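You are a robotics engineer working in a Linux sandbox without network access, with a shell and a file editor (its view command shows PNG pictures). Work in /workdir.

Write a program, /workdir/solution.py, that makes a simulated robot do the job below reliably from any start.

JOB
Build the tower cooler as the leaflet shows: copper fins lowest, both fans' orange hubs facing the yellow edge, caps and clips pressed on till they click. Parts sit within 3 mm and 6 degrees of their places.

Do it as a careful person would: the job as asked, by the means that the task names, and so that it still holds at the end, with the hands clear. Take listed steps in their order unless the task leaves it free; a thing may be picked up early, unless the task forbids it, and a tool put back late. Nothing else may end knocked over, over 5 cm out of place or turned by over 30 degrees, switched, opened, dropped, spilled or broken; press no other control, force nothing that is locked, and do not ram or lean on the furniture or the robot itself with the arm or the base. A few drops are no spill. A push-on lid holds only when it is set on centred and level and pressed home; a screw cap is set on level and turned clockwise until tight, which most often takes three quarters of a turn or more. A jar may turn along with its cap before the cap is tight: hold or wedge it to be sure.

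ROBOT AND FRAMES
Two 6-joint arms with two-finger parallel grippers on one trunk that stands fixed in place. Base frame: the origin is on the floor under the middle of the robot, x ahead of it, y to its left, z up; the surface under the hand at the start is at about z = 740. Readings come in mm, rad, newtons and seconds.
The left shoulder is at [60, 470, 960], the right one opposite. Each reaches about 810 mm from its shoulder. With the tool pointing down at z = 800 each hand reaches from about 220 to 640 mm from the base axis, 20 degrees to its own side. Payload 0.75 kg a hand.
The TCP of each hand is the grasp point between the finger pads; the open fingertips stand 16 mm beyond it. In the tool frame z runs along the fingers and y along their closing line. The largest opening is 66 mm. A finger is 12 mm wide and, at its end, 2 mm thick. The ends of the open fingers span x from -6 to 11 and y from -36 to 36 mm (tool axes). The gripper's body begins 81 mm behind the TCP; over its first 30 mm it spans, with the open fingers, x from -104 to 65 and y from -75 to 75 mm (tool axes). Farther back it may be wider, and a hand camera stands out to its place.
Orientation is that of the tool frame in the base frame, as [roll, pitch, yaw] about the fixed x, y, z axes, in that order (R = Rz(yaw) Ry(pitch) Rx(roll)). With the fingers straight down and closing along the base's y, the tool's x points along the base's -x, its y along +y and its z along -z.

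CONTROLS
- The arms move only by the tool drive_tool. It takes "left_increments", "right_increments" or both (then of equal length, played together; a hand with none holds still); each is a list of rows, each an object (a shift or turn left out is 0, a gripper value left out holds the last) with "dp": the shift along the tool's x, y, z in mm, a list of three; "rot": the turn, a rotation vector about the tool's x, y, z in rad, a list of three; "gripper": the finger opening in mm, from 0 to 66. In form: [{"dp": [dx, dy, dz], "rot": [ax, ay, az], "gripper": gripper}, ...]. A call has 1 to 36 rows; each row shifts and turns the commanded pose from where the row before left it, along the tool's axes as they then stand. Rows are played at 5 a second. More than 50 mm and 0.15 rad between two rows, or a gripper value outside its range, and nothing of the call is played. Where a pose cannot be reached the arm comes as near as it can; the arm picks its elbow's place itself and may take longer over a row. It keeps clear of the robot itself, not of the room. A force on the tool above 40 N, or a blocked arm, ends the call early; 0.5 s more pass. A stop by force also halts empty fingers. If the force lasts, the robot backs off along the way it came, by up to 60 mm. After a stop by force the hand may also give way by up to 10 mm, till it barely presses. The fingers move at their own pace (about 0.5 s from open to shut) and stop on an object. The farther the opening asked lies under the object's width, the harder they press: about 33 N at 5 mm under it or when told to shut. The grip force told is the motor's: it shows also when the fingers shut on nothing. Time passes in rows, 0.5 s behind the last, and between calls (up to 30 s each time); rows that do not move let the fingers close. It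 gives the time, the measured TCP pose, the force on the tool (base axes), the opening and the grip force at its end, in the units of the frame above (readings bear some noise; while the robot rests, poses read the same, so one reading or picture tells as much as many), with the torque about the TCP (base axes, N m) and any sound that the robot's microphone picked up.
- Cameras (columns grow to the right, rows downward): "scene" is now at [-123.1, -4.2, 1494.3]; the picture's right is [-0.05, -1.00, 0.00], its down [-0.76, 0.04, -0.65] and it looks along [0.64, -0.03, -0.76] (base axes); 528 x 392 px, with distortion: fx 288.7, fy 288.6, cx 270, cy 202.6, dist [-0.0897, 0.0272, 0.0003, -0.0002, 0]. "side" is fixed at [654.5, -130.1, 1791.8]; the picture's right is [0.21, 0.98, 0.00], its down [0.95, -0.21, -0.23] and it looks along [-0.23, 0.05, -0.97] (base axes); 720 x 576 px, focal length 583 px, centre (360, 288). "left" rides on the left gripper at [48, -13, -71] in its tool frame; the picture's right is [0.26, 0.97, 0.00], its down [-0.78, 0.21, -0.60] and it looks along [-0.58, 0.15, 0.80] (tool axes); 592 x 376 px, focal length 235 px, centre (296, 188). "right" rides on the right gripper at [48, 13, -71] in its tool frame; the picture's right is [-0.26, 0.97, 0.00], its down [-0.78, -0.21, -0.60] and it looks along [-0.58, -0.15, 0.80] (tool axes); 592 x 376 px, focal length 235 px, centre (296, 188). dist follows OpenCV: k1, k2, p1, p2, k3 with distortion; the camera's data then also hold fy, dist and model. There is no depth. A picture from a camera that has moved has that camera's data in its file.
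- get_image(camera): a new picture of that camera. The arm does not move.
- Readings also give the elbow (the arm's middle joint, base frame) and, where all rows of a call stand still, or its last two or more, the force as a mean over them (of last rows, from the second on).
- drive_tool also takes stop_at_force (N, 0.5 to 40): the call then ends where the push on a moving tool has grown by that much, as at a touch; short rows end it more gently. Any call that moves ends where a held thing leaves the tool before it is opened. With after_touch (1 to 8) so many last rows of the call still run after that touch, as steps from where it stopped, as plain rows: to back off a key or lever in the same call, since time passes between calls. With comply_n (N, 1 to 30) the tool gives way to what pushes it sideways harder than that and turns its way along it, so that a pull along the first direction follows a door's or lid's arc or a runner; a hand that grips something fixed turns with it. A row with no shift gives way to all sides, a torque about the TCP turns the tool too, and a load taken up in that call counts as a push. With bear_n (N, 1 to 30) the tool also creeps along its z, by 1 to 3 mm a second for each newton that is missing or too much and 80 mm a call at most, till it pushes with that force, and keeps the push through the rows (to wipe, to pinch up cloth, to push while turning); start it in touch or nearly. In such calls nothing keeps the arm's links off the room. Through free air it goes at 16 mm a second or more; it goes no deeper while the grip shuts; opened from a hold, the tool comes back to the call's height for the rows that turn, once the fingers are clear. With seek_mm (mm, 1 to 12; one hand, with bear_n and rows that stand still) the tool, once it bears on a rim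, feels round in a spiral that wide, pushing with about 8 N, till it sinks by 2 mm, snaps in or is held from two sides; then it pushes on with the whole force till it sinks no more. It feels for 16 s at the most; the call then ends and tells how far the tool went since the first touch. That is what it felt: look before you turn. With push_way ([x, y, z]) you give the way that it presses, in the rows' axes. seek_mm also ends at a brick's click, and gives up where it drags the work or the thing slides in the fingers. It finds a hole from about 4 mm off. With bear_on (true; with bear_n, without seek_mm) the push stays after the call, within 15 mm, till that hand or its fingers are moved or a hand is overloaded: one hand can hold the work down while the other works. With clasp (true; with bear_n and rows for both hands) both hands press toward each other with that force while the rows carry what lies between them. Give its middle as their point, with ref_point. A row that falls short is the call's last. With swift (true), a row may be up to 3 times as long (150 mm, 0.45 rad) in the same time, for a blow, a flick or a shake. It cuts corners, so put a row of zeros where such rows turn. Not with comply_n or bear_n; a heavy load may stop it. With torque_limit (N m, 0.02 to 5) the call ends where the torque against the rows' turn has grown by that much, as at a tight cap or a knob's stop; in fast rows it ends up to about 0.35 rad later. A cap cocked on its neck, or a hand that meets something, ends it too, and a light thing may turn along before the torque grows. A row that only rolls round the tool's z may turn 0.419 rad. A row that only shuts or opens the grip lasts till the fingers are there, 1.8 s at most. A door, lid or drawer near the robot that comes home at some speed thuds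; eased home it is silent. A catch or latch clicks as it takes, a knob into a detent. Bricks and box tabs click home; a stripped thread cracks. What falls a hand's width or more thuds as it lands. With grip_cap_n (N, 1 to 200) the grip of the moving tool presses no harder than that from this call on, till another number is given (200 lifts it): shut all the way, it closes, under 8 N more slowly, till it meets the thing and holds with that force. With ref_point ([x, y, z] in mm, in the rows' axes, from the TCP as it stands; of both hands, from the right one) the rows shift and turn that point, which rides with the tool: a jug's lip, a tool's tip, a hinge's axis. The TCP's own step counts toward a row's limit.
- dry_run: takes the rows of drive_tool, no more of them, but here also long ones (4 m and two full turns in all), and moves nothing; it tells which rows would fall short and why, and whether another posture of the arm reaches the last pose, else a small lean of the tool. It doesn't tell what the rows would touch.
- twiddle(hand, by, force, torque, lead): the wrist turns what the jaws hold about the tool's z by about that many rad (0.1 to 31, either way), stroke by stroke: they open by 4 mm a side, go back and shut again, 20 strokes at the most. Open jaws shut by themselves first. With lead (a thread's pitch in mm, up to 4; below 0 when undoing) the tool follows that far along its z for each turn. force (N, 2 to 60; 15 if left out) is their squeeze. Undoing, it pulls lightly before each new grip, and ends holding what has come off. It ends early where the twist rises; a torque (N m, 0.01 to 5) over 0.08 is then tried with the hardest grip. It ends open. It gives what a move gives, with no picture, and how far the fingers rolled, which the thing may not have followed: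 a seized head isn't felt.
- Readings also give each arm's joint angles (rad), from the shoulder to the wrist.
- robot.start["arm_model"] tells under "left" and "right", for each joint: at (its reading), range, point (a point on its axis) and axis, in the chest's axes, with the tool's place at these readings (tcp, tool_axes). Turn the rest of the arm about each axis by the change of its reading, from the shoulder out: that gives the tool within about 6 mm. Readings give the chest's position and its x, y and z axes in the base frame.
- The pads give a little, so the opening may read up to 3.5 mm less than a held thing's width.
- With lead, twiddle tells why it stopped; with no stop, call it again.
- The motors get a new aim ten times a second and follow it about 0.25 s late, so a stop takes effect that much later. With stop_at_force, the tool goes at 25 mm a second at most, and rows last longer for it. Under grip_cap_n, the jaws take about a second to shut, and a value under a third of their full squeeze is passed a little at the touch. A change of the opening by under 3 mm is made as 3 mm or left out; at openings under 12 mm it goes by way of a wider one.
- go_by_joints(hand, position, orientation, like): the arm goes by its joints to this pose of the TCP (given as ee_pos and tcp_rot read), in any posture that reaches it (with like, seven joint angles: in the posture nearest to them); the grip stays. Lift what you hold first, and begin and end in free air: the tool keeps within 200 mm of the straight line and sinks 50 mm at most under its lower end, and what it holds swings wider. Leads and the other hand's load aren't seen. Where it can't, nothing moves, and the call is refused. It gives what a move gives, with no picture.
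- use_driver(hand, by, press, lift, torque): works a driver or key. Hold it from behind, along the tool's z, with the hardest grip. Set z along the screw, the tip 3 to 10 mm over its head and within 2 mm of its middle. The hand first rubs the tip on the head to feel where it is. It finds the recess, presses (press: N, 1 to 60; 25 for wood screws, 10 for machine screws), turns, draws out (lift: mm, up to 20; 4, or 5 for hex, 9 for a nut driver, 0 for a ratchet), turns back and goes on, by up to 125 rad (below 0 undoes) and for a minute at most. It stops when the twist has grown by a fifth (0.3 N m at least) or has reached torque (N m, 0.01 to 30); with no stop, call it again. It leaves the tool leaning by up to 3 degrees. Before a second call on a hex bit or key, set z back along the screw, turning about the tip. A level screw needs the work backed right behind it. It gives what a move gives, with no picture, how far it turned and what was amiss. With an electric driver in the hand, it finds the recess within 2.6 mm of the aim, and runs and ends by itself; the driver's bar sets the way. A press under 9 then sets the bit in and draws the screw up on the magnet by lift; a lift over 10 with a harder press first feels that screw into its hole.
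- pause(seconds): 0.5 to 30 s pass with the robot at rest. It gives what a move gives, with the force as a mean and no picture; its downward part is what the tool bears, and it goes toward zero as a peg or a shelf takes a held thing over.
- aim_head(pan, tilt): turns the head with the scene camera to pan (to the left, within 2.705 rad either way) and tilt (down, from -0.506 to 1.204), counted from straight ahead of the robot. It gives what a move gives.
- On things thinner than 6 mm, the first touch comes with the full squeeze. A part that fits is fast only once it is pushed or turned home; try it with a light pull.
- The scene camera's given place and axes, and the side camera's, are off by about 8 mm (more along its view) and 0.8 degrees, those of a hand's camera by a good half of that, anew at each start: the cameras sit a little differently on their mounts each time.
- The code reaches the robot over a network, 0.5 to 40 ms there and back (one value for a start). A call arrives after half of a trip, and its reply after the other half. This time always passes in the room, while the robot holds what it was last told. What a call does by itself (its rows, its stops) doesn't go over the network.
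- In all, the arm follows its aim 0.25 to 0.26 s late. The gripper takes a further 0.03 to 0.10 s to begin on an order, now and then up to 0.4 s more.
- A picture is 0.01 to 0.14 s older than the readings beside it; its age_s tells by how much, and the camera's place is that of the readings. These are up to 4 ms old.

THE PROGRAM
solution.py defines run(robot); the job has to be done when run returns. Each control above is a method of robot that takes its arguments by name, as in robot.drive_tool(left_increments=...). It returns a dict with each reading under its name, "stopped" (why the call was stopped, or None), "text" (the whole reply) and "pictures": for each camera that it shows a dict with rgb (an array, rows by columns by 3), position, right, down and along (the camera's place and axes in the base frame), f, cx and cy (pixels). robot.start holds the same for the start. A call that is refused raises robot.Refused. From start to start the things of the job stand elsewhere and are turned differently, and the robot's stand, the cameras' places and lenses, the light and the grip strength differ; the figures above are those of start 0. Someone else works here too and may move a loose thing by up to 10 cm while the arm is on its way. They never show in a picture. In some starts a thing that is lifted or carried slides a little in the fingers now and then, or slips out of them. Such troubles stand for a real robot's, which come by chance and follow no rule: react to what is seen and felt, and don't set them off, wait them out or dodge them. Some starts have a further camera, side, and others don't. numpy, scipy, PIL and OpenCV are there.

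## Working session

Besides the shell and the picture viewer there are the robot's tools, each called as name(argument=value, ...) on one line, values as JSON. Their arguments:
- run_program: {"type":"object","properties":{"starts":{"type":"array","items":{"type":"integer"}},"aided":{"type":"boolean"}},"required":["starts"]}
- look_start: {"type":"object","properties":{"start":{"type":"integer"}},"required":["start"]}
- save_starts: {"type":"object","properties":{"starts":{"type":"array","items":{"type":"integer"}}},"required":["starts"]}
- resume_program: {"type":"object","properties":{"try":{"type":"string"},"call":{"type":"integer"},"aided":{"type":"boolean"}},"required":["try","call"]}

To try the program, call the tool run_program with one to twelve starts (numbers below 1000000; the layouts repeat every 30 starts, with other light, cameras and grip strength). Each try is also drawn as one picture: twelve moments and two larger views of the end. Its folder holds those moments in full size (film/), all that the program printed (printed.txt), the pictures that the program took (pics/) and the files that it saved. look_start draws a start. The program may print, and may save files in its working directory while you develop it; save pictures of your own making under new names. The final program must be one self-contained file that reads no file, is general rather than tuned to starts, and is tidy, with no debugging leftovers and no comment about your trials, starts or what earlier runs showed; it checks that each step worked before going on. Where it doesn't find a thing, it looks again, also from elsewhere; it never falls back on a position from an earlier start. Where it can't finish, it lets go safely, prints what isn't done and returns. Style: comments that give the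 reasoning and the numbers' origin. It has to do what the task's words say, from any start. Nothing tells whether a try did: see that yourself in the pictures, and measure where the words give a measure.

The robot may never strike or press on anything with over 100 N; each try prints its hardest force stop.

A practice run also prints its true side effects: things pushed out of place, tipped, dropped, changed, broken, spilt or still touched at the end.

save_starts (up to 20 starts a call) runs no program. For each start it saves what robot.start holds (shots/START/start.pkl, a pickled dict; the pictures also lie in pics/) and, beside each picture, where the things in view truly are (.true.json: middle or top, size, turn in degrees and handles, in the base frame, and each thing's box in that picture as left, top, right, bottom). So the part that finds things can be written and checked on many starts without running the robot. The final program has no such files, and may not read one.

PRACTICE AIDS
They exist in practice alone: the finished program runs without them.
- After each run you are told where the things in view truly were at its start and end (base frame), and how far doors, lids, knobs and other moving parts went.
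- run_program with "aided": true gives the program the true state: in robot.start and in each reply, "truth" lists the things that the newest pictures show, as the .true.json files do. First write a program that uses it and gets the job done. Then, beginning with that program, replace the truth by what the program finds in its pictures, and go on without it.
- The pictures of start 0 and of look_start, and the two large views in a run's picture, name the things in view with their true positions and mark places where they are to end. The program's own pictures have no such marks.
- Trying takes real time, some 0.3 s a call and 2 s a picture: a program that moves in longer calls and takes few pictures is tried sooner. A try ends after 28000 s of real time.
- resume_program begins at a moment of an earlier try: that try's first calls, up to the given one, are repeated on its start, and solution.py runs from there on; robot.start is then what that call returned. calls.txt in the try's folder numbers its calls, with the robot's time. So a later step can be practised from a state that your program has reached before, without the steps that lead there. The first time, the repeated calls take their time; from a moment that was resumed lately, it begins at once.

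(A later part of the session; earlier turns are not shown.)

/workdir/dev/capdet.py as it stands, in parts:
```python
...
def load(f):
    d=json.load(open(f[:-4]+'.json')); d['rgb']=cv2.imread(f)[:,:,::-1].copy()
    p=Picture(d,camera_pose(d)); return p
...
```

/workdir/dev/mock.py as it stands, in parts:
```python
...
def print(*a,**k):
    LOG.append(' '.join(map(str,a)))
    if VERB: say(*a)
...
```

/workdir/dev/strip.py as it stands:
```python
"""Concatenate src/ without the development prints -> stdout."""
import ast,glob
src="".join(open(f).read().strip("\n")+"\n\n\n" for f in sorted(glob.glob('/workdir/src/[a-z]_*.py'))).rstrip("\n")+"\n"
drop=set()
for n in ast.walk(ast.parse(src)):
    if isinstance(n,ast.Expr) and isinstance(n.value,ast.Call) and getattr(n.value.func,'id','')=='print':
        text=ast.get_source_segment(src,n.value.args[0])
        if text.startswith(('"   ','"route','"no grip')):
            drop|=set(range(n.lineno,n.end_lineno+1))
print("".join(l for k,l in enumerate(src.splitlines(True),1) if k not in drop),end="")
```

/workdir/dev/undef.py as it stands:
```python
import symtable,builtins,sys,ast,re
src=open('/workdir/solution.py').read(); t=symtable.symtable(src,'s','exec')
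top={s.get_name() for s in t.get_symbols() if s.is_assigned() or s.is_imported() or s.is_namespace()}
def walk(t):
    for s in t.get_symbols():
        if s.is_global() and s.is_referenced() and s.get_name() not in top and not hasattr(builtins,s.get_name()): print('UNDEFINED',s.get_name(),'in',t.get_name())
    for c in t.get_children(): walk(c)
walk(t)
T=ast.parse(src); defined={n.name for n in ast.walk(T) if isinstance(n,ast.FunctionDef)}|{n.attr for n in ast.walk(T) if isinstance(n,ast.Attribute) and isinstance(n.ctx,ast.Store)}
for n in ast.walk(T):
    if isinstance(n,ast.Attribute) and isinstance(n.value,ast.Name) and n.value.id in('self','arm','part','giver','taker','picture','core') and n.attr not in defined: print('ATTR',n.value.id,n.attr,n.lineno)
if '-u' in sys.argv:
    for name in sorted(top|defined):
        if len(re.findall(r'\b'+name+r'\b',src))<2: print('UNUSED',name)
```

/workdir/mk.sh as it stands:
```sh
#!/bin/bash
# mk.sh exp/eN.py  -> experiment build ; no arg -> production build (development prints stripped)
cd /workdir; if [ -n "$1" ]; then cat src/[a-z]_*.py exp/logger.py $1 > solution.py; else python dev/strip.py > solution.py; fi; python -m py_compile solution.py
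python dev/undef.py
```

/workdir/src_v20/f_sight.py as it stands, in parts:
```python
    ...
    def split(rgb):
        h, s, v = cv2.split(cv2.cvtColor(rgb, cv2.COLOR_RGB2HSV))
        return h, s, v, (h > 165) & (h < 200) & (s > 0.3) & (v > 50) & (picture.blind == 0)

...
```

resume_program(try="098_start360", call=662)

```text
start 360: the program ran to its end; ended at 919 s after 0 calls; force stops 0; side effects: none; picture: runs/099_start360/film.png
truly, at the start (base frame, mm): cooler core middle [403.0, -77.0, 796.0], turned -84.0 degrees; fan cradle middle [518.0, -254.0, 751.0], turned -66.0 degrees; copper fin pack middle [432.0, 110.0, 759.0], turned -79.0 degrees; copper fin pack middle [485.0, 231.0, 759.0], turned -79.0 degrees; aluminium fin pack middle [338.0, 202.0, 759.0], turned -79.0 degrees; aluminium fin pack middle [506.0, 125.0, 759.0], turned -79.0 degrees; aluminium fin pack middle [359.0, 96.0, 759.0], turned -79.0 degrees; aluminium fin pack middle [411.0, 216.0, 759.0], turned -79.0 degrees; top cover middle [566.0, -87.0, 744.0], turned 158.0 degrees; cooler fan middle [311.0, -354.0, 780.0], turned -81.0 degrees; cooler fan middle [697.0, -383.0, 780.0], turned -149.0 degrees; pipe cap middle [460.0, -477.0, 754.0], turned -30.0 degrees; pipe cap middle [699.0, -233.0, 746.0], turned 47.0 degrees; pipe cap middle [387.0, -494.0, 746.0], turned -125.0 degrees; pipe cap middle [360.0, -434.0, 746.0], turned -169.0 degrees; fan clip middle [461.0, -392.0, 754.0], turned 172.0 degrees
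truly, at the end (base frame, mm): cooler core middle [381.0, -44.0, 796.0], turned -82.0 degrees; fan cradle middle [381.0, -44.0, 779.0], turned -82.0 degrees; copper fin pack middle [381.0, -44.0, 788.0], turned -82.0 degrees; copper fin pack middle [381.0, -44.0, 797.0], turned -82.0 degrees; aluminium fin pack middle [381.0, -43.0, 822.0], turned -82.0 degrees; aluminium fin pack middle [381.0, -44.0, 814.0], turned -82.0 degrees; aluminium fin pack middle [381.0, -44.0, 805.0], turned -82.0 degrees; aluminium fin pack middle [381.0, -43.0, 830.0], turned -82.0 degrees; top cover middle [381.0, -43.0, 839.0], turned -82.0 degrees; cooler fan middle [346.0, -50.0, 817.0], turned -82.0 degrees; cooler fan middle [417.0, -39.0, 817.0], turned -82.0 degrees; pipe cap middle [395.0, -59.0, 850.0], turned 24.0 degrees; pipe cap middle [371.0, -62.0, 850.0], turned -70.0 degrees; pipe cap middle [390.0, -25.0, 850.0], turned -114.0 degrees; fan clip middle [376.0, -10.0, 856.0], turned -82.0 degrees; fan clip middle [280.0, -1.0, 746.0], turned -179.0 degrees
clock: 919.4
left_ee_pos: [279.2, 66.0, 791.3]
left_tcp_rot: [3.114, -0.454, 0.869]
left_force: [-0.4, 1.6, 3.2]
left_torque: [-0.18, 0.18, -0.08]
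left_gripper_width: 0.0
left_grasp_force: 25.4
left_joint angles: [1.244, 0.742, 0.0, 1.433, -0.428, 1.222, -0.834]
left_elbow: [139.1, 236.0, 1140.9]
left hand out of reach, approached as far as the arm can: row 24 (row 24: the arm would meet the robot's body; short by 5.0 mm and 0.0 rad)
right_ee_pos: [261.9, -513.1, 962.5]
right_tcp_rot: [-3.133, -0.018, -3.11]
right_force: [1.9, -0.5, 1.3]
right_torque: [-0.01, 0.06, 0.07]
right_gripper_width: 0.0
right_grasp_force: 26.2
right_joint angles: [-0.199, -0.445, 0.0, 2.335, -0.012, 1.267, -0.227]
right_elbow: [-14.0, -455.0, 1256.0]
left joints allow a turn about the tool's z of: [0.0, -3.84]
chest position: [-0.1, 0.0, 960.1]
chest axes: [[1.0, 0.0, 0.0], [0.0, 1.0, 0.0], [0.0, 0.0, 1.0]]
head pan, tilt: [-0.12, 0.737]
```

```bash
cd /workdir && ./mk.sh && cat src/i_plan.py
```

```text
# ======================================================================================
# Planning: which hand takes a part, and how.  An upright tool is best.  Swinging the tips
# outward (pitch) gains up to 150 mm of reach; a grip askew turns the part as the fingers shut.
# ======================================================================================
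TIP_HALF_WIDTH = 5.0
GENTLE = (0, 8, 15, 22, -10, -20)                       # degrees of pitch for putting a part on
ANY_PITCH = GENTLE + (29, 35, 40, 45, 50, 55, -30, -40)
STEEP = (45, 40, -40)                                   # the most that keeps the hand's body off the mat
ROLL = np.arange(0, 64, 9) * DEG                        # so far the hand turns with a part that it rolls up,
TIP_UP = np.array([73, 83, 93]) * DEG                   # and then it only draws the part's top along
Way = collections.namedtuple("Way", "cost part arm grip goal blockers")


class Hold:
    """A place to pinch a part: a frame with the fingertips at its origin, the closing line along
    y and the hand along z.  Only a `true` hold is good enough for putting the part on."""

    def __init__(self, frame, width, cost=0.0, skews=(0,), true=False, spare=14.0, beyond=0.0, circular=False):
        self.frame, self.width, self.cost, self.skews, self.true = frame, width, cost, skews, true
        self.spare = spare          # how much wider the fingers open
        self.beyond = beyond        # how far pitched tips pass the place
        self.circular = circular    # whether every skew is as good as none


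OVER_BAR = Hold(shift(z=17.5) @ turn(z=90 * DEG), 10, true=True)      # a clip from above


def holds(part):
    askew, lying = (0, 12, -12, 24, -24, 34, -34), turn(y=-90 * DEG)
    if part.kind == "core":     # low down, or a pull would tip it: the copper block, a tab, a pair of rods or one rod
        found = [Hold(shift(x, 0, z), 39, abs(x) / 3, spare=16) for x, z in ((0, 23), (12, 22), (-12, 22), (22, 21), (-22, 21), (30, 21), (-30, 21))]
        found += [Hold(shift(x, 0, 17.5), 23.6, 20, spare=16) for x in (-53, 53)]
        found += [Hold(shift(0, y, 36) @ turn(z=90 * DEG), 40, 20, spare=10, beyond=5) for y in (-12, 12)]
        return found + [Hold(shift(x, y, 34) @ turn(z=np.arctan2(y, x) + a * DEG), 6, 25, spare=9, beyond=5)
                        for x, y in PIPES + POSTS for a in (-70, -50, -25, 0, 25, 50, 70)]
    if part.kind == "fan":
        return [Hold(shift(x, 0, 72), 25, abs(x), askew + (46, -46), x == 0, 20) for x in (0, 15, -15, 28, -28)]
    if part.kind == "cap":      # one on its side may lie against something, so it can be taken off its middle or by its ends
        return {0: [Hold(shift(z=4), 12, 0, range(-90, 90, 15), True, circular=True)],
                90: [Hold(shift(4.8, 0, 6) @ lying, 12, beyond=1.5)]
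                + [Hold(shift(4.8, 0, z) @ lying, 12, 12, spare=8) for z in (2.5, 9.5)]
                + [Hold(shift(4.8, y, 6) @ lying @ turn(z=90 * DEG), 12.3, 20, spare=8) for y in (-3, 3)],
                180: [Hold(shift(z=8.3) @ turn(y=np.pi), 12, 0, range(0, 360, 20), circular=True)]}[tilt_of(part.pose)]
    if part.kind == "clip":
        if tilt_of(part.pose) == 0:
            return [OVER_BAR]
        across = lying @ turn(z=90 * DEG)       # the bar beside the socket, the bar with the socket, or the socket
        return ([Hold(shift(3, y, 19.35) @ across, 9.3, 5 + abs(abs(y) - 33), askew + (46, -46), True) for y in (-33, 33, -27, 27, -39, 39, -21, 21)]
                + [Hold(shift(3, 0, 12) @ across, 24, 0, askew[:3]), Hold(shift(3, 0, 6) @ lying, 12, 25, askew[:5]),
                   Hold(shift(2, 0, 2) @ lying, 12, 35, askew[:5])])
    floor = POCKET_FLOOR if part.kind == "cradle" else 0.0
    found = [Hold(shift(x, 0, floor + 2), 44.1, abs(x), askew, abs(x) < 20) for x in (0, 12, -12, 27, -27)]
    if part.kind == "cradle":   # or one of its walls
        found += [Hold(shift(0, y, floor + 3), 3, 45, askew + (46, -46)) for y in (-49.5, 49.5)]
        found += [Hold(shift(x, y, floor + 3) @ turn(z=90 * DEG), 3.6, 55, askew[:3]) for x in (-42.3, 42.3) for y in (-35, 35)]
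    return found


class Grip:
    """A hold with a turn of the hand.  `tool` is the hand's pose in the part's frame as the
    fingers shut, and `held` the part's pose in the tool frame afterwards."""

    def __init__(self, hold, flip, pitch=0.0, skew=0.0):
        self.hold, self.pitch, self.skew = hold, pitch, 0.0 if hold.circular else skew
        frame = hold.frame @ shift(hold.beyond * np.sign(pitch) * np.cos(flip), 0, TIP_HALF_WIDTH * abs(np.sin(pitch)))
        self.tool = frame @ pointing_down(flip + skew, pitch) @ shift(*-TIP)
        self.held = inv(frame @ pointing_down(flip, pitch) @ shift(*-TIP))
        self.opening = min(WIDEST, hold.width / np.cos(self.skew) + 2 * TIP_HALF_WIDTH * abs(np.tan(self.skew)) + hold.spare)


def grips(part, pitches, true):
    """(cost, grip), cheapest first."""
    options = [(hold.cost + abs(pitch) * (1 + (pitch < 0) / 4) + 1.5 * abs(skew) * (not hold.circular), hold, flip, pitch, skew)
               for hold in holds(part) if hold.true or not true
               for skew in hold.skews if hold.circular or not true or abs(skew) <= 12
               for flip in (0, np.pi) for pitch in pitches]
    options.sort(key=lambda option: option[0])
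    return ((cost, Grip(hold, flip, pitch * DEG, skew * DEG)) for cost, hold, flip, pitch, skew in options)


def posture_cost(arm, T):
    """A stretched arm or a wrist near its stops leaves little room for corrections."""
    q = arm.joints_for(T)
    return max(0.0, arm.stretch(T) - REACH + 25) / 3 + 2 * abs(q[5]) + 10 * max(0.0, abs(q[5]) - 2.3) + 3 * abs(q[3])


def can_work(arm, T, rise):
    """Whether the hand gets to a pose and straight up from it."""
    return arm.reaches(T, 6) and arm.reaches(shift(z=rise) @ T, 4) and abs(arm.joints_for(T)[5] - arm.joints_for(shift(z=rise) @ T)[5]) < 1


def ground_points(kind, pose):
    """Points about 12 mm apart under a part that lies square to the axes."""
    corners = corners_of(kind, pose)
    return lattice(*(np.linspace(a, b, int((b - a) / 12) + 2) for a, b in zip(corners.min(0)[:2], corners.max(0)[:2])), 0)


def half_size(kind, pose):
    """A level frame on the mat under a part's middle, and the part's half length and half width in it."""
    frame = shift(*centre_of(kind, pose)[:2], TABLE) @ turn(z=heading(pose, level_axis(pose)))
    return frame, np.abs(carry(inv(frame), corners_of(kind, pose))).max(0) * (1, 1, 0)


def pushed(kind, pose, point, stroke):
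    """Where a part ends if a point of it is pushed along.  The friction under it is taken to act
    on a ring at the mean distance of its underside from its middle."""
    frame, half = half_size(kind, pose)
    centre, spread, move = frame[:3, 3], half @ half / 3.5, np.eye(4)
    for _ in range(8):
        pivot = carry(move, centre)
        lever = np.cross(UP, carry(move, point) - pivot)
        spin = lever @ stroke / 8 / (spread + lever @ lever)
        move = shift(*pivot + stroke / 8 - spin * lever) @ turn(z=spin) @ shift(*-pivot) @ move
    return move @ pose


def lies_on(upper, lower):
    """Whether lifting one part would disturb another.  Between two that only touch, a small
    or a higher one counts as the upper."""
    def rank(part):
        return part.kind in ("cap", "clip"), middle(part)[2]

    if "core" in (upper.kind, lower.kind) or norm(upper.pose[:3, 3] - lower.pose[:3, 3]) > 130 or rank(upper) <= rank(lower):
        return False
    points = carry(upper.pose, SHAPES[upper.kind].edges[:, :3])
    return any(SHAPES[lower.kind].depth(carry(inv(lower.pose), points - rise * UP)).max() > 0 for rise in (4, 10, 20))


class Planner(Bench):
    def in_the_way(self, T, opening, but=None, margin=2.0, under=()):
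        """The parts that the hand would touch on coming down to pose T; None if it would touch the bench
        or (beyond doubt, on a grid this coarse) a prop, or if its body would come low over things that are not known."""
        points, body = carry(T, hand_points(opening)), carry(T, HAND_BODY)
        unknown = ~self.mat[cells(body[body[:, 2] < TABLE + 26])]
        if (points[:, 2].min() < TABLE - 1.5 or self.leeway_of(points) < margin - 5
                or body[:, 2].min() < TABLE + 9 or unknown.sum() > 0.1 * len(unknown)):
            return None
        touched = []
        for part in self.standing(but):
            near = points[(norm(points[:, :2] - part.pose[:2, 3], axis=1) < 95) & (points[:, 2] < CRUISE)]
            near = np.vstack([near + rise * UP for rise in (0, 5, 12)])
            most = 1.0 if part in under else -margin
            if len(near) and (self.shape_of(part).depth(carry(inv(part.pose), near)).max() > most
                              or (part is self.core and rod_depth(inv(part.pose) @ T, opening) > most)):
                touched.append(part)
        return touched

    def hiding(self, arm, cap, T):
        """The parts that hide a cap from the camera while the hand comes down to pose T."""
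        eyes = [(pose @ arm.mount)[:3, 3] for pose in (T @ shift(15, 0, -70), shift(z=20) @ T)]
        return {p for p in self.standing(cap) for eye in eyes if norm((p.pose - cap.pose)[:2, 3]) < 130
                and self.shape_of(p).hides(carry(inv(p.pose), eye), carry(inv(p.pose), middle(cap)[None]), 3)[0]}

    def lying_on(self, part):
        return [p for p in self.loose if p is not part and lies_on(p, part)]

    def picks(self, arm, part, pitches=ANY_PITCH, true=False, limit=14):
        """The arm's cheapest ways to take a part: (cost, grip, parts to clear away first)."""
        found, shape = [], self.shape_of(part)
        if norm(part.pose[:2, 3] - arm.shoulder[:2]) > REACH + HAND:
            return found
        under = [p for p in self.loose if p is not part and lies_on(part, p)] + [self.core] * int(part.pose[2, 3] > TABLE + 20)
        fixed = {self.core, *under, *self.stuck}
        for cost, grip in grips(part, pitches, true):
            T = part.pose @ grip.tool
            if (not can_work(arm, T, 25) or shape.depth(carry(grip.tool, hand_points(grip.opening))).max() > -1.0
                    or (part is self.core and not clears_rods(grip.tool, grip.opening))):
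                continue
            blockers = self.in_the_way(T, grip.opening, part, under=under)
            if blockers is not None and not fixed & set(blockers):
                hiding = self.hiding(arm, part, T) if part.kind == "cap" else set()
                blockers += [p for p in self.loose if p in hiding - fixed and p not in blockers]
                failures = sum(norm(offset(tool, grip.tool) * (1, 1, 1, 20, 20, 20)) < 8 for tool in part.failed)
                crowding = max(10 - self.leeway_of(carry(T, finger_points(grip.opening))), 0)
                found.append((cost + posture_cost(arm, T) + 80 * len(hiding.union(blockers)) + 25 * failures + 8 * crowding, grip, blockers))
                limit -= not (blockers or crowding)
                if not limit:
                    break
        return sorted(found, key=lambda pick: pick[0])

    def best_goal(self, arm, held, width, goals, rise, part=None, bound=np.inf):
        """Of the goals (cost, pose), cheapest first, the best for a part held this way: (cost, pose)."""
        best, tool = (bound, None), inv(held)
        for cost, goal in goals:
            T = goal @ tool
            if cost >= best[0]:
                break
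            if T[2, 2] < -0.55 and can_work(arm, T, rise) and cost + posture_cost(arm, T) < best[0]:
                on_tower = norm((goal - self.core.pose)[:2, 3]) < 45      # where room is tight, but the camera aims the hand
                if self.in_the_way(T, width + 6, part, 0.3 if on_tower else 3) == []:
                    best = cost + posture_cost(arm, T), goal
        return best

    def plan(self, part, goals, rise, pitches=ANY_PITCH, true=False):
        """The cheapest way to bring a part to one of the goals, or None."""
        best, way = np.inf, None
        for arm in self.arms:
            for cost, grip, blockers in self.picks(arm, part, pitches, true, np.inf if true else 14):
                more, goal = self.best_goal(arm, grip.held, grip.hold.width, goals, rise, part, best - cost)
                if goal is not None:
                    best, way = cost + more, Way(cost + more, part, arm, grip, goal, blockers)
        return way

    def way_out(self, part):
        """The shortest level shift that gets a part out from under the tower's overhang."""
        points = carry(part.pose, SHAPES[part.kind].edges[:, :3])

        def depth(move):
            return self.tower.depth(carry(inv(self.core.pose), points + move)).max()

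        most = max(depth(0), 0) + 1.5
        moves = (carry(turn(z=angle * DEG), (reach, 0, 0)) for reach in range(0, 61, 6) for angle in range(0, 360, 15))
        return next((1.3 * move for move in moves if all(depth(share * move + rise * UP) < most for share, rise in
                                                         ((1, 25), (1, 12), (1, 6), (1, 0), (0.6, 0), (0.3, 0)))), np.zeros(3))

    def brushed(self, arm, part, start, end, in_hole=False):
        """The other parts that the shut hand would touch while it pushes a part; None if it cannot make that push."""
        if not (can_work(arm, start, 25) and arm.reaches(end, 3)):
            return None
        touched = set()
        for share in (0, 1, 0.5, 0.25, 0.75):
            near = self.in_the_way(start + share * (end - start), 0, part if share or in_hole else None)
            if near is None or part in near or self.core in near:
                return None
            touched.update(near)
        return list(touched)

    def best_push(self, arm, part, cost_at, height=2.0):
        """The push, this high above the mat, that lowers cost_at(the part's pose) most; or None.  The fingertips' lower
        corner goes beside the part, behind a clip's bar, or into a hole.  In place of a grip, this way has the hand's two poses."""
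        frame, half = half_size(part.kind, part.pose)
        inward, room = unit((arm.shoulder - frame[:3, 3]) * (1, 1, 0)), self.room([part])
        normals = np.array([(1, 0, 0), (0, 1, 0), (-1, 0, 0), (0, -1, 0)])
        contacts = [(carry(frame, (normal + along * np.cross(UP, normal)) * half + height * UP), -frame[:3, :3] @ normal, (9, 15))
                    for normal in normals for along in (-0.8, 0, 0.8)]
        if part.kind == "clip":
            contacts += [(carry(part.pose, (0, y, 19)) * (1, 1, 0) + (TABLE + 5) * UP, inward, (15, 19)) for y in (-36, -26, -16, 16, 26, 36)]
        elif part.kind not in ("fan", "cap") and not part.awkward:
            deck = CRADLE_DECK if part.kind == "cradle" else PLATE
            contacts += [(carry(part.pose, (x, y, deck - 3.5)), way, (0,)) for way in (inward, *normals @ frame[:3, :3].T) for x, y in PIPES + POSTS]
        best = Way(cost_at(part.pose) - 4, *[None] * 5)
        for (point, way, backs), stroke in itertools.product(contacts, (70, 50, 30, 15)):
            pose = pushed(part.kind, part.pose, point, stroke * way)
            cost = cost_at(pose) if room[cells(corners_of(part.kind, pose))].min() > 3 else np.inf
            for back, pitch in itertools.product(backs, np.array((0, 29, 35, 40, 44, 48)) * DEG):
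                facing = -inward if back else -way      # in a hole, the corner holds only if it is drawn toward the hand
                T = pointing_down(np.arctan2(facing[1], facing[0]), pitch) @ shift(*-TIP - (TIP_HALF_WIDTH, 0, 0))
                start, end = shift(*point - back * way) @ T, shift(*point + stroke * way) @ T
                near = self.brushed(arm, part, start, end, not back) if cost < best.cost and (back or pitch) else None
                if near is not None:
                    more = sum(40 if other.kind == "fan" else 5 for other in near)      # a fan falls easily
                    best = min(best, Way(cost + more, part, arm, (start, end), pose, near), key=lambda option: option.cost)
        return best if best.part and corners_of(part.kind, part.pose)[:, 2].min() < TABLE + 4 else None

    def push_into_reach(self, part):
        """The push that does most to bring a grip within reach, or None."""
        arm, tools = self.nearest_arm(middle(part)), [Grip(hold, flip, 45 * DEG).tool for hold in holds(part) for flip in (0, np.pi)]
        return self.best_push(arm, part, lambda pose: min(arm.stretch(pose @ tool) for tool in tools) + norm(centre_of(part.kind, pose) - arm.shoulder) / 2)

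    def push_clear(self, part):
        """The push that does most to get a part away from the others, and nearer if it is far; or None."""
        room = self.room([part])

        def cost_at(pose):
            far = min(norm(pose[:2, 3] - arm.shoulder[:2]) for arm in self.arms) - 560
            return max(far, 0) / 3 - 3 * min(room[cells(corners_of(part.kind, pose))].min(), 25)

        return min(filter(None, (self.best_push(arm, part, cost_at) for arm in self.arms)), key=lambda way: way.cost, default=None)

    def best_roll(self, part, pose, room):
        """The best way to roll a part that lies flat at this pose up onto an edge, or None.  In place of
        a grip, it has the frame of that edge and the hand's poses in it."""
        (frame, half), top = half_size(part.kind, pose), corners_of(part.kind, pose)[:, 2].max()
        thickness, ways = 25 if part.kind == "fan" else 22, []
        for quarter, flip, pitch, arm in itertools.product(range(4), (0, np.pi), (0, 12, 24, 35, -15), self.arms):
            width, length = np.roll(half[:2], quarter)
            edge = shift(z=top - thickness - TABLE) @ frame @ turn(z=quarter * np.pi / 2) @ shift(y=-length)
            # One fingertip goes 8 mm down the side, and the other as far across the top as it can.
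            hand = shift(0, -31.5, TIP_HALF_WIDTH * abs(np.sin(pitch * DEG))) @ pointing_down(flip, pitch * DEG) @ shift(*-TIP)
            hands = [turn(x=angle) @ shift(0, 2 * length, thickness - 8) @ turn(x=-7.3 * DEG - max(angle - ROLL[-1], 0)) @ hand
                     for angle in (*ROLL, *TIP_UP)]
            poses = [edge @ T for T in hands]
            if (can_work(arm, poses[0], 35) and all(arm.reaches(T, 10) for T in poses)
                    and np.abs(np.diff([arm.joints_for(T) for T in poses], axis=0)).max() < 0.6):
                near = [self.in_the_way(T, WIDEST, part) for T in poses]
                landing = room[cells(carry(edge, lattice(np.linspace(-width, width, 5), (-10, -20, -32), 0)))].min()
                if None not in near and self.core not in sum(near, []) and landing > 0:
                    near, failures = list(set(sum(near, []))), sum(norm(offset(T, poses[0])) < 15 for T in part.failed)
                    cost = abs(pitch) + length + max(posture_cost(arm, T) for T in poses) + 80 * len(near) + 25 * failures
                    ways.append(Way(cost, part, arm, (edge, hands), None, near))
        return min(ways, key=lambda way: way.cost, default=None)

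    def push_to_roll(self, part):
        """The push that does most to bring a part that lies flat to where it can be rolled, or None.
        That takes some room, and a place within 480 mm of a shoulder."""
        room, stretch = self.room([part]), np.min([norm((BENCH - arm.shoulder)[:, :2], axis=1) for arm in self.arms], axis=0)
        drawbacks = np.maximum(stretch - 480, 0) + np.maximum(330 - BENCH[:, 0], 0) + 3 * np.maximum(85 - room.ravel(), 0)

        def cost_at(pose):
            roll = self.best_roll(part, pose, room)
            return roll.cost if roll else 300 + (drawbacks + norm((BENCH - centre_of(part.kind, pose))[:, :2], axis=1) / 2).min()

        return min(filter(None, (self.best_push(arm, part, cost_at, 15) for arm in self.arms)), key=lambda way: way.cost, default=None)

    def best_shove(self, part):
        """The best push that knocks a part over the right way or off what it leans on, or None.
        Its grip is as with best_push."""
        points, room, ways = carry(part.pose, SHAPES[part.kind].edges[:, :3]), self.room([part]), []
        top, face = points[:, 2].max() - 7, part.pose[:3, {"fan": 1, "clip": 0}.get(part.kind, 2)]
        # Near its top is best, but there the tower may be in the way.
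        for height, angle in itertools.product((top, min(top, middle(part)[2])), np.arange(0, 360, 30) * DEG):
            way, layer = np.array([np.cos(angle), np.sin(angle), 0]), points[np.abs(points[:, 2] - height) < 7]
            before, after = (np.array([self.tower.depth(carry(inv(self.core.pose), P)).max(), -self.leeway_of(P)]) for P in (points, points + 25 * way))
            if (after > np.maximum(before, 0) + 3).any():       # it would be jammed against the tower, or shift a prop
                continue
            stroke = 30 - ((layer - layer.mean(0)) @ way).min()
            point = np.r_[layer.mean(0)[:2], height] + (30 - stroke) * way
            # A cradle has to fall onto its underside.
            falls = -face @ way if part.kind == "cradle" and face[2] > -0.5 else abs(face @ way)
            there = middle(part) + 60 * way
            cost = (4 * (top - height) - 200 * falls - 2 * min(room[cells(there)], 70) + 4 * max(self.brink - there[0], 0)
                    + min(norm((there - arm.shoulder)[:2]) for arm in self.arms) / 3)
            for arm, pitch, yaw in itertools.product(self.arms, np.array((0, 20, 35, 45, -25)) * DEG, (0, -1.3, 1.3)):
                T = pointing_down(np.arctan2(*(point - arm.shoulder)[1::-1]) + yaw, pitch) @ shift(*-TIP)
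                start, end = shift(*point - 16 * way) @ T, shift(*point + stroke * way) @ T
                near = self.brushed(arm, part, start, end)
                if near is not None:
                    failures = sum(norm((T - start)[:3, 3]) < 20 for T in part.failed)
                    ways.append(Way(cost + 30 * abs(pitch) + 10 * abs(yaw) + 80 * (len(near) + failures), part, arm, (start, end),
                                    shift(*40 * way) @ part.pose, near))
        return min(ways, key=lambda way: way.cost, default=None)

    # ---- room on the mat
    def room(self, but=(), reserved=NOWHERE):
        """For each cell, the distance to the nearest thing, if the parts in `but` were gone."""
        bare = self.mat.copy()
        for part in but:
            bare |= footprint(part.kind, part.pose, 12 if part.kind in ("fan", "core") else 8) & ~self.props
        for part in self.standing():
            if part not in but:
                bare &= ~footprint(part.kind, part.pose, 12 if part.kind in ("fan", "core") else 0)
        return depth_in(bare & ~reserved)

    def spots(self, part, rest, reserved=NOWHERE):
        """All (cost, pose) at which a part can rest on bare mat; it is better with room around it, near by, and off the brink."""
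        outline, room, found = ground_points(part.kind, rest), self.room(reserved=reserved), []
        places = lattice(np.arange(270, 620, 10), np.arange(-450, 300, 10), 0)
        drawbacks = norm(places[:, :2] - part.pose[:2, 3], axis=1) / 50 + np.maximum(self.brink - places[:, 0], 0) / 2
        for yaw in np.arange(0, 360, 20) * DEG:
            spare, pose = room[cells(places[:, None] + carry(turn(z=yaw), outline))].min(1), turn(z=yaw) @ rest
            costs = 2 * np.maximum(22 - spare, 0) + drawbacks
            found += [(cost, shift(*place) @ pose) for cost, place in zip(costs[spare >= 8], places[spare >= 8])]
        return found

    def handy_spots(self, part, rest, reserved=NOWHERE, arm=None):
        """The best of those spots that an upright hand (the right one, if none is named) reaches easily."""
        shoulder = (arm or self.arms[1]).shoulder[:2]
        spots = [(cost + max(norm(pose[:2, 3] - shoulder) - 500, 0) / 3, pose) for cost, pose in self.spots(part, rest, reserved)]
        return sorted(spots, key=lambda spot: spot[0])[:900]

    def plan_relay(self, part, finals):
        """The cheapest way to set a part down where one of these (cost, arm, grip) can take it, or None.  At times only a few
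        dozen spots suit both arms, so none is left out; they are tried in the order of what they cost at the least."""
        spots = self.spots(part, on_mat(part.kind, tilt_of(part.pose)))
        firsts = [(arm, *pick) for arm in self.arms for pick in self.picks(arm, part, limit=60)]
        if not (spots and firsts):
            return None
        costs, poses = map(np.array, zip(*spots))
        costs += np.maximum(norm(poses[:, :2, 3] - self.nearest_arm(middle(part)).shoulder[:2], axis=1) - 540, 0) / 5

        def strain(arm, tool):
            stretch = norm((poses @ tool @ (0, 0, -HAND, 1))[:, :3] - arm.shoulder, axis=1)
            return np.where(stretch < REACH - 6, np.maximum(stretch - REACH + 40, 0) / 2, np.inf)

        def onward(k):
            for j in np.argsort(taking[k])[:np.isfinite(taking[k]).sum()]:
                _, arm, grip = finals[j]
                T = poses[k] @ grip.tool
                if arm.reaches(T, 20) and self.in_the_way(T, grip.opening, part, 5) == []:
                    return taking[k, j] + posture_cost(arm, T)
            return np.inf

        bringing = np.transpose([cost + strain(arm, inv(grip.held)) for arm, cost, grip, _ in firsts])
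        taking = np.transpose([cost + strain(arm, grip.tool) for cost, arm, grip in finals])
        least, best, way = costs + bringing.min(1) + taking.min(1), np.inf, None
        for k in np.argsort(least):
            if least[k] + 12 >= best:       # two postures seldom cost less than that
                break
            totals = costs[k] + onward(k) + bringing[k]
            for j in np.argsort(totals)[:np.sum(totals < best)]:
                arm, _, grip, blockers = firsts[j]
                cost, goal = self.best_goal(arm, grip.held, grip.hold.width, [(totals[j], poses[k])], 25, part, best)
                if goal is not None:
                    best, way = cost, Way(cost, part, arm, grip, goal, blockers)
        return way
```

```bash
cd /workdir && ./mk.sh exp/full.py; cat exp/full.py exp/logger.py | head -90; sed -n 1,60p exp/e96.py
```

```text
def run(robot):
    r = Logged(robot); job(r, Builder(r))

# ---------------- dev logger
import pickle, time, traceback
np.set_printoptions(precision=2, suppress=True, linewidth=200)
import builtins
_dbg = open('debug.txt', 'w'); _R = []
def print(*a):
    builtins.print('%4d' % (_R[0].n if _R else 0), *a, file=_dbg, flush=True)
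    if not str(a[0]).startswith(('  ', 'route')): builtins.print(_R[0].n if _R else 0, str(' '.join(map(str, a)))[-400:] if 'Traceback' in str(a[0]) else ' '.join(map(str, a))[:90])
class Logged:
    def __init__(s, r): s.r = r; s.start = r.start; s.Refused = r.Refused; s.log = []; s.truth = r.start.get('truth'); s.n = 0; _R.append(s)
    def __getattr__(s, name):
        f = getattr(s.r, name)
        def call(**kw):
            out = f(**kw); s.n += 1
            e = dict(name=name, kw=kw, out={k: v for k, v in out.items() if k != 'pictures'}, n=s.n)
            if out.get('truth'): s.truth = out['truth']
            for l in out['text'].split('\n'):
                if l.startswith('heard'): print('   ' + l)
            e['out']['pictures'] = {c: {**p, 'rgb': cv2.imencode('.png', np.asarray(p['rgb']))[1].tobytes()} for c, p in (out.get('pictures') or {}).items() if name == 'get_image'}
            s.log.append(e); return out
        return call
    def save(s): pickle.dump(s.log, open('log.pkl', 'wb'))
NAME={'cooler core':'core','fan cradle':'cradle','copper fin pack':'copper','aluminium fin pack':'aluminium','top cover':'cover','cooler fan':'fan','pipe cap':'cap','fan clip':'clip'}
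def save_state(b, n):
    pickle.dump(dict(arms=[{k: getattr(a, k) for k in ('side','shoulder','errors','q','aim','grip','opening','told_mount','mount')} for a in b.arms], sited=b.sited, props=b.props,
                     parts=[(p.kind, p.pose) for p in b.standing()], extra=[(p.rest, p.flat) for p in b.standing()], lost=[(p.kind, p.pose) for p in b.lost], mat=b.mat, built=b.built), open('state_%d.pkl' % n, 'wb'))
def load_state(r, run, start, n):
    import glob
    d = pickle.load(open(glob.glob('/workdir/runs/%03d_start%d/state_%d.pkl' % (run, start, n))[0], 'rb'))
    real = Arm.__init__
    def fake(s, robot, side):
        s.grip = 0; s.__dict__.update(next(a for a in d['arms'] if a['side'] == side)); s.robot = robot; s.load = s.taken = s.grasp = s.held = s.hold = s.picture = None; s.clicked = False
    Arm.__init__ = fake; b = Builder(r); Arm.__init__ = real
    parts = [Stay(k, T) for k, T in d['parts']]; b.core = next(p for p in parts if p.kind == 'core'); b.loose = [p for p in parts if p.kind != 'core']; b.mat = d['mat']
    for p, (h, f) in zip(parts, d.get('extra', ())): p.rest, p.flat = (h if np.ndim(h) else level(p.pose, h) if f else p.pose), f
    b.sited = d.get('sited', True); b.lost = [Stay(k, T) for k, T in d.get('lost', ())]
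    for k, T in d['built']: b.add_to_tower(k, T)
    if 'props' in d: b.note_props(d['props'])
    else:
        first = min(int(f.split('_')[-1][:-4]) for f in glob.glob('/workdir/runs/%03d_start%d/state_*.pkl' % (run, start)))
        if n == first: b.find_props()
        else: b.note_props(load_state(None, run, start, first).props & ~broad(b.mat))
    if r is not None: r.n = n
    return b
def tru(r, kind): return [(t['centre'], t['yaw'], t['tilt'], t['foot_top_z']) for t in r.truth if NAME.get(t['name']) == kind]
def job(r, b, upto=16, survey=True):
    t = time.process_time()
    try:
        if survey: b.survey(); print('  survey', len(b.loose), [p.kind for p in b.lost])
        for k, (kind, seat) in list(enumerate(STEPS))[len(b.built):upto]:
            print('  STEP', k, kind); save_state(b, r.n); b.do_step(k, kind, seat)
    except Failure as e: print('FAIL', e)
    except Exception: print(traceback.format_exc())
    save_state(b, r.n)
    try:
        b.withdraw(); b.unload(); a = b.nearest_arm(b.core.pose[:3, 3])
        for yaw in (0.9, -0.9): b.view(a, b.core.pose[:3, 3] + 70 * UP, 230, yaw)
        b.stand_back(); r.get_image(camera='scene')
    except Exception: print(traceback.format_exc())
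    print('built %d cpu %.0f' % (len(b.built), time.process_time() - t)); r.save()
def resync(b, run, start, n0, n1):
    """bring the arms' aims from the state at call n0 to call n1, by replaying the rows"""
    import glob
    L = pickle.load(open(glob.glob('/workdir/runs/%03d_start%d/log.pkl' % (run, start))[0], 'rb'))
    for arm in b.arms:
        T = arm.chain(arm.aim)[-1]
        for e in L:
            if n0 < e['n'] <= n1 and e['name'] == 'drive_tool':
                for row in e['kw'].get(arm.side + '_increments', ()):
                    T = T @ step(np.r_[row['dp'], row['rot']]); arm.grip = row.get('gripper', arm.grip)
                last = e['out']
        arm.aim = arm.inverse(T); arm.read(last)
def run(robot):
    r = Logged(robot); b = load_state(r, 94, 348, 150); r.n = 153
    for arm in b.arms:
        arm.read(robot.start); arm.aim = arm.q - sag(arm.q); arm.grip = arm.opening
    b.core.pose = shift(1.5, 2, 0) @ turned(b.core.pose, 3 * DEG)
    part = [p for p in b.loose if p.kind == 'copper'][0]; b.take_away(part); part.pose = shift(360, 70, 750); b.lost.append(part)
    b.withdraw()
    for yaw in (0.3,): b.measure(b.view(b.arms[0], b.core.pose[:3, 3] + 60 * UP, 260, yaw), b.core, 20, (-6, 0, 6))
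    print('core', b.core.pose[:3, 3], heading(b.core.pose) / DEG, tru(r, 'core'), tru(r, 'copper'))
    job(r, b, 3, survey=False)
```

run_program(starts=[360])

```text
start 360: the program ran to its end; ended at 1113 s after 647 calls; force stops 0; side effects: none; picture: runs/100_start360/film.png
truly, at the start (base frame, mm): cooler core middle [403.0, -77.0, 796.0], turned -84.0 degrees; fan cradle middle [518.0, -254.0, 751.0], turned -66.0 degrees; copper fin pack middle [432.0, 110.0, 759.0], turned -79.0 degrees; copper fin pack middle [485.0, 231.0, 759.0], turned -79.0 degrees; aluminium fin pack middle [338.0, 202.0, 759.0], turned -79.0 degrees; aluminium fin pack middle [506.0, 125.0, 759.0], turned -79.0 degrees; aluminium fin pack middle [359.0, 96.0, 759.0], turned -79.0 degrees; aluminium fin pack middle [411.0, 216.0, 759.0], turned -79.0 degrees; top cover middle [566.0, -87.0, 744.0], turned 158.0 degrees; cooler fan middle [311.0, -354.0, 780.0], turned -81.0 degrees; cooler fan middle [697.0, -383.0, 780.0], turned -149.0 degrees; pipe cap middle [460.0, -477.0, 754.0], turned -30.0 degrees; pipe cap middle [699.0, -233.0, 746.0], turned 47.0 degrees; pipe cap middle [387.0, -494.0, 746.0], turned -125.0 degrees; pipe cap middle [360.0, -434.0, 746.0], turned -169.0 degrees; fan clip middle [461.0, -392.0, 754.0], turned 172.0 degrees
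truly, at the end (base frame, mm): cooler core middle [380.0, -39.0, 796.0], turned -83.0 degrees; fan cradle middle [379.0, -40.0, 779.0], turned -83.0 degrees; copper fin pack middle [379.0, -40.0, 788.0], turned -83.0 degrees; copper fin pack middle [379.0, -40.0, 797.0], turned -83.0 degrees; aluminium fin pack middle [379.0, -40.0, 822.0], turned -83.0 degrees; aluminium fin pack middle [379.0, -39.0, 814.0], turned -83.0 degrees; aluminium fin pack middle [379.0, -39.0, 805.0], turned -83.0 degrees; aluminium fin pack middle [379.0, -39.0, 830.0], turned -83.0 degrees; top cover middle [379.0, -39.0, 839.0], turned -83.0 degrees; cooler fan middle [344.0, -44.0, 817.0], turned -83.0 degrees; cooler fan middle [414.0, -36.0, 817.0], turned -83.0 degrees; pipe cap middle [366.0, -24.0, 850.0], turned 24.0 degrees; pipe cap middle [394.0, -55.0, 850.0], turned 69.0 degrees; pipe cap middle [370.0, -58.0, 850.0], turned -72.0 degrees; pipe cap middle [389.0, -21.0, 850.0], turned -113.0 degrees; fan clip middle [376.0, -5.0, 856.0], turned -83.0 degrees
492 Once more, as the right arm stopped in row 6 (right hand): the held thing left the tool.
571 Once more, as the left arm fell short.
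574 Once more, as the left arm fell short.
576 Once more, as the left arm fell short.
579 Once more, as the left arm fell short.
581 Once more, as the left arm fell short.
583 Once more, as the left arm fell short.
585 Once more, as the left arm fell short.
588 Once more, as the left arm fell short.
590 Once more, as the left arm fell short.
592 Once more, as the left arm fell short.
594 Once more, as the left arm fell short.
596 Once more, as the left arm fell short.
599 Once more, as the left arm fell short.
601 Once more, as the left arm fell short.
603 Once more, as the left arm fell short.
606 Once more, as the left arm fell short.
608 Once more, as the left arm fell short.
611 Once more, as the left arm fell short.
613 Once more, as the left arm fell short.
615 Once more, as the left arm fell short.
618 Once more, as the left arm fell short.
620 Once more, as the left arm fell short.
622 Once more, as the left arm fell short.
624 Once more, as the left arm fell short.
627 Once more, as the left arm fell short.
629 Once more, as the left arm fell short.
632 Once more, as the left arm fell short.
634 Once more, as the left arm fell short.
637 Once more, as the left arm fell short.
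639 Once more, as the left arm fell short.
639 FAIL the clip could not be put on
647 built 15 cpu 202
```

```bash
cd /workdir && ./mk.sh && awk '$1>=525 && $1<=590' runs/100_start360/debug.txt | cut -c1-200 | head -70; ls runs/100_start360/state_* | xargs -n1 basename | tr '\n' ' '; python - <<'EOF'
import pickle
L=pickle.load(open('/workdir/runs/100_start360/log.pkl','rb'))
for e in L:
    if 565<=e['n']<=590 and 'out of reach' in e['out']['text']:
        o=e['out']; print(e['n'],o['left_ee_pos'],o['left_tcp_rot'],o['left_elbow'],[l for l in o['text'].split('\n') if 'out of reach' in l][0][:300])
EOF
```

```text
 528    took [ 1.33  1.81  1.39 -0.12 -0.02  0.07] 10.8
 532    load clip 0.89 182 [ 0.05  0.2   1.32  0.15 -0.04  1.43]
 534    load clip 0.89 182 [-0.1  -0.01  0.36  0.02  0.2  -0.13]
 534    measure core 0.73 424 [ 0.98  0.25 -0.83  0.09 -0.12  0.07] [0.   0.14 0.83]
 541    hover h 2 miss [0.11 0.36 4.53]
 542    sinks to 5.0: 8.1 [ 0.2  -0.23 -0.27  0.18 -0.09] False
 543    stir 8.1 -> 3.3 [-1.41  0.65] [-3.1, 3.5, 0.4] False
 544    push 6 [-1.4   0.64 -0.02] [2.6, -3.7, 9.1] 10.8 False
 545    push 9 [-1.39  0.63 -0.08] [2.1, -3.4, 11.8] 10.8 False
 546    push 12 [-1.31  0.54 -0.02] [-2.7, 2.4, 11.8] 10.8 False
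 547    heard: snap
 547    push 14 [-1.3   0.53 -0.89] [2.2, -2.9, 15.1] 10.8 True
 549   STEP 15 clip
 552    measure clip 0.83 199 [ 1.82 -0.12 -2.29 -0.1   0.16 -0.05] [0.95 0.89]
 554    measure clip 0.8 175 [-0.53 -0.23 -0.25 -0.07  0.1  -0.12] [0.9  0.78]
 558    pick clip right pitch 0 skew 0 miss [-0.94  0.22 -0.09] width 8.8 9.3 33.0
 560    load clip 0.72 92 [-1.38 -0.24  0.26  0.1  -0.28  0.41]
 560    LOAD clip 0.84 89 [-2.11 -0.1   0.52  0.77  0.37  1.29]
 563    load clip 0.82 88 [-0.35  0.1   0.02  0.06  0.6   0.01]
 565    put miss [0.48 1.11 0.24]
 569    measure clip 0.74 156 [ 3.55  0.75  0.01 -1.24 -0.13 -0.12] [0.85 0.78]
 569    push along clip [-0.08 39.99  0.87  0.   -0.   -0.  ]
 571 Once more, as the left arm fell short.
 572    push along clip [-0.08 39.99  0.87  0.   -0.   -0.  ]
 574 Once more, as the left arm fell short.
 575    push along clip [-0.08 39.99  0.87  0.   -0.   -0.  ]
 576 Once more, as the left arm fell short.
 577    push along clip [-0.08 39.99  0.87  0.   -0.   -0.  ]
 579 Once more, as the left arm fell short.
 580    push along clip [-0.08 39.99  0.87  0.   -0.   -0.  ]
 581 Once more, as the left arm fell short.
 582    push along clip [-0.08 39.99  0.87  0.   -0.   -0.  ]
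 583 Once more, as the left arm fell short.
 584    push along clip [-0.08 39.99  0.87  0.   -0.   -0.  ]
 585 Once more, as the left arm fell short.
 586    push along clip [-0.08 39.99  0.87  0.   -0.   -0.  ]
 588 Once more, as the left arm fell short.
 589    push along clip [-0.08 39.99  0.87  0.   -0.   -0.  ]
 590 Once more, as the left arm fell short.
state_133.pkl state_157.pkl state_181.pkl state_203.pkl state_225.pkl state_254.pkl state_297.pkl state_320.pkl state_345.pkl state_366.pkl state_406.pkl state_441.pkl state_480.pkl state_50.pkl state_549.pkl state_639.pkl state_90.pkl 571 [280.1, 75.5, 790.5] [3.104, -0.449, 0.896] [139.9, 242.0, 1146.9] left hand out of reach, approached as far as the arm can: row 24 (row 24: the arm would meet the robot's body; short by 5.0 mm and 0.0 rad)
574 [282.3, 77.3, 791.3] [3.112, -0.46, 0.883] [141.1, 240.9, 1146.0] left hand out of reach, approached as far as the arm can: row 2 (row 2: the arm would meet the robot's body; short by 5.0 mm and 0.0 rad)
576 [280.1, 74.5, 791.9] [3.107, -0.459, 0.89] [139.0, 240.1, 1145.9] left hand out of reach, approached as far as the arm can: row 6 (row 6: the arm would meet the robot's body; short by 8.0 mm and 0.0 rad)
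579 [282.8, 77.6, 790.5] [3.108, -0.452, 0.89] [140.9, 241.9, 1147.0] left hand out of reach, approached as far as the arm can: row 2 (row 2: the arm would meet the robot's body; short by 8.0 mm and 0.0 rad)
581 [278.1, 80.0, 793.7] [3.117, -0.461, 0.888] [139.0, 242.9, 1149.0] left hand out of reach, approached as far as the arm can: row 6 (row 6: the arm would meet the robot's body; short by 10.0 mm and 0.0 rad)
583 [279.1, 77.6, 791.8] [3.108, -0.459, 0.881] [139.0, 241.9, 1148.1] left hand out of reach, approached as far as the arm can: row 6 (row 6: the arm would meet the robot's body; short by 4.0 mm and 0.0 rad)
585 [281.3, 76.6, 791.3] [3.103, -0.459, 0.895] [139.9, 241.1, 1147.0] left hand out of reach, approached as far as the arm can: row 6 (row 6: the arm would meet the robot's body; short by 5.0 mm and 0.0 rad)
588 [284.8, 79.2, 790.7] [3.105, -0.456, 0.89] [142.1, 243.0, 1147.9] left hand out of reach, approached as far as the arm can: row 2 (row 2: the arm would meet the robot's body; short by 4.0 mm and 0.0 rad)
590 [277.0, 77.9, 793.3] [3.107, -0.459, 0.887] [138.0, 242.9, 1148.9] left hand out of reach, approached as far as the arm can: row 6 (row 6: the arm would meet the robot's body; short by 9.0 mm and 0.0 rad)
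```

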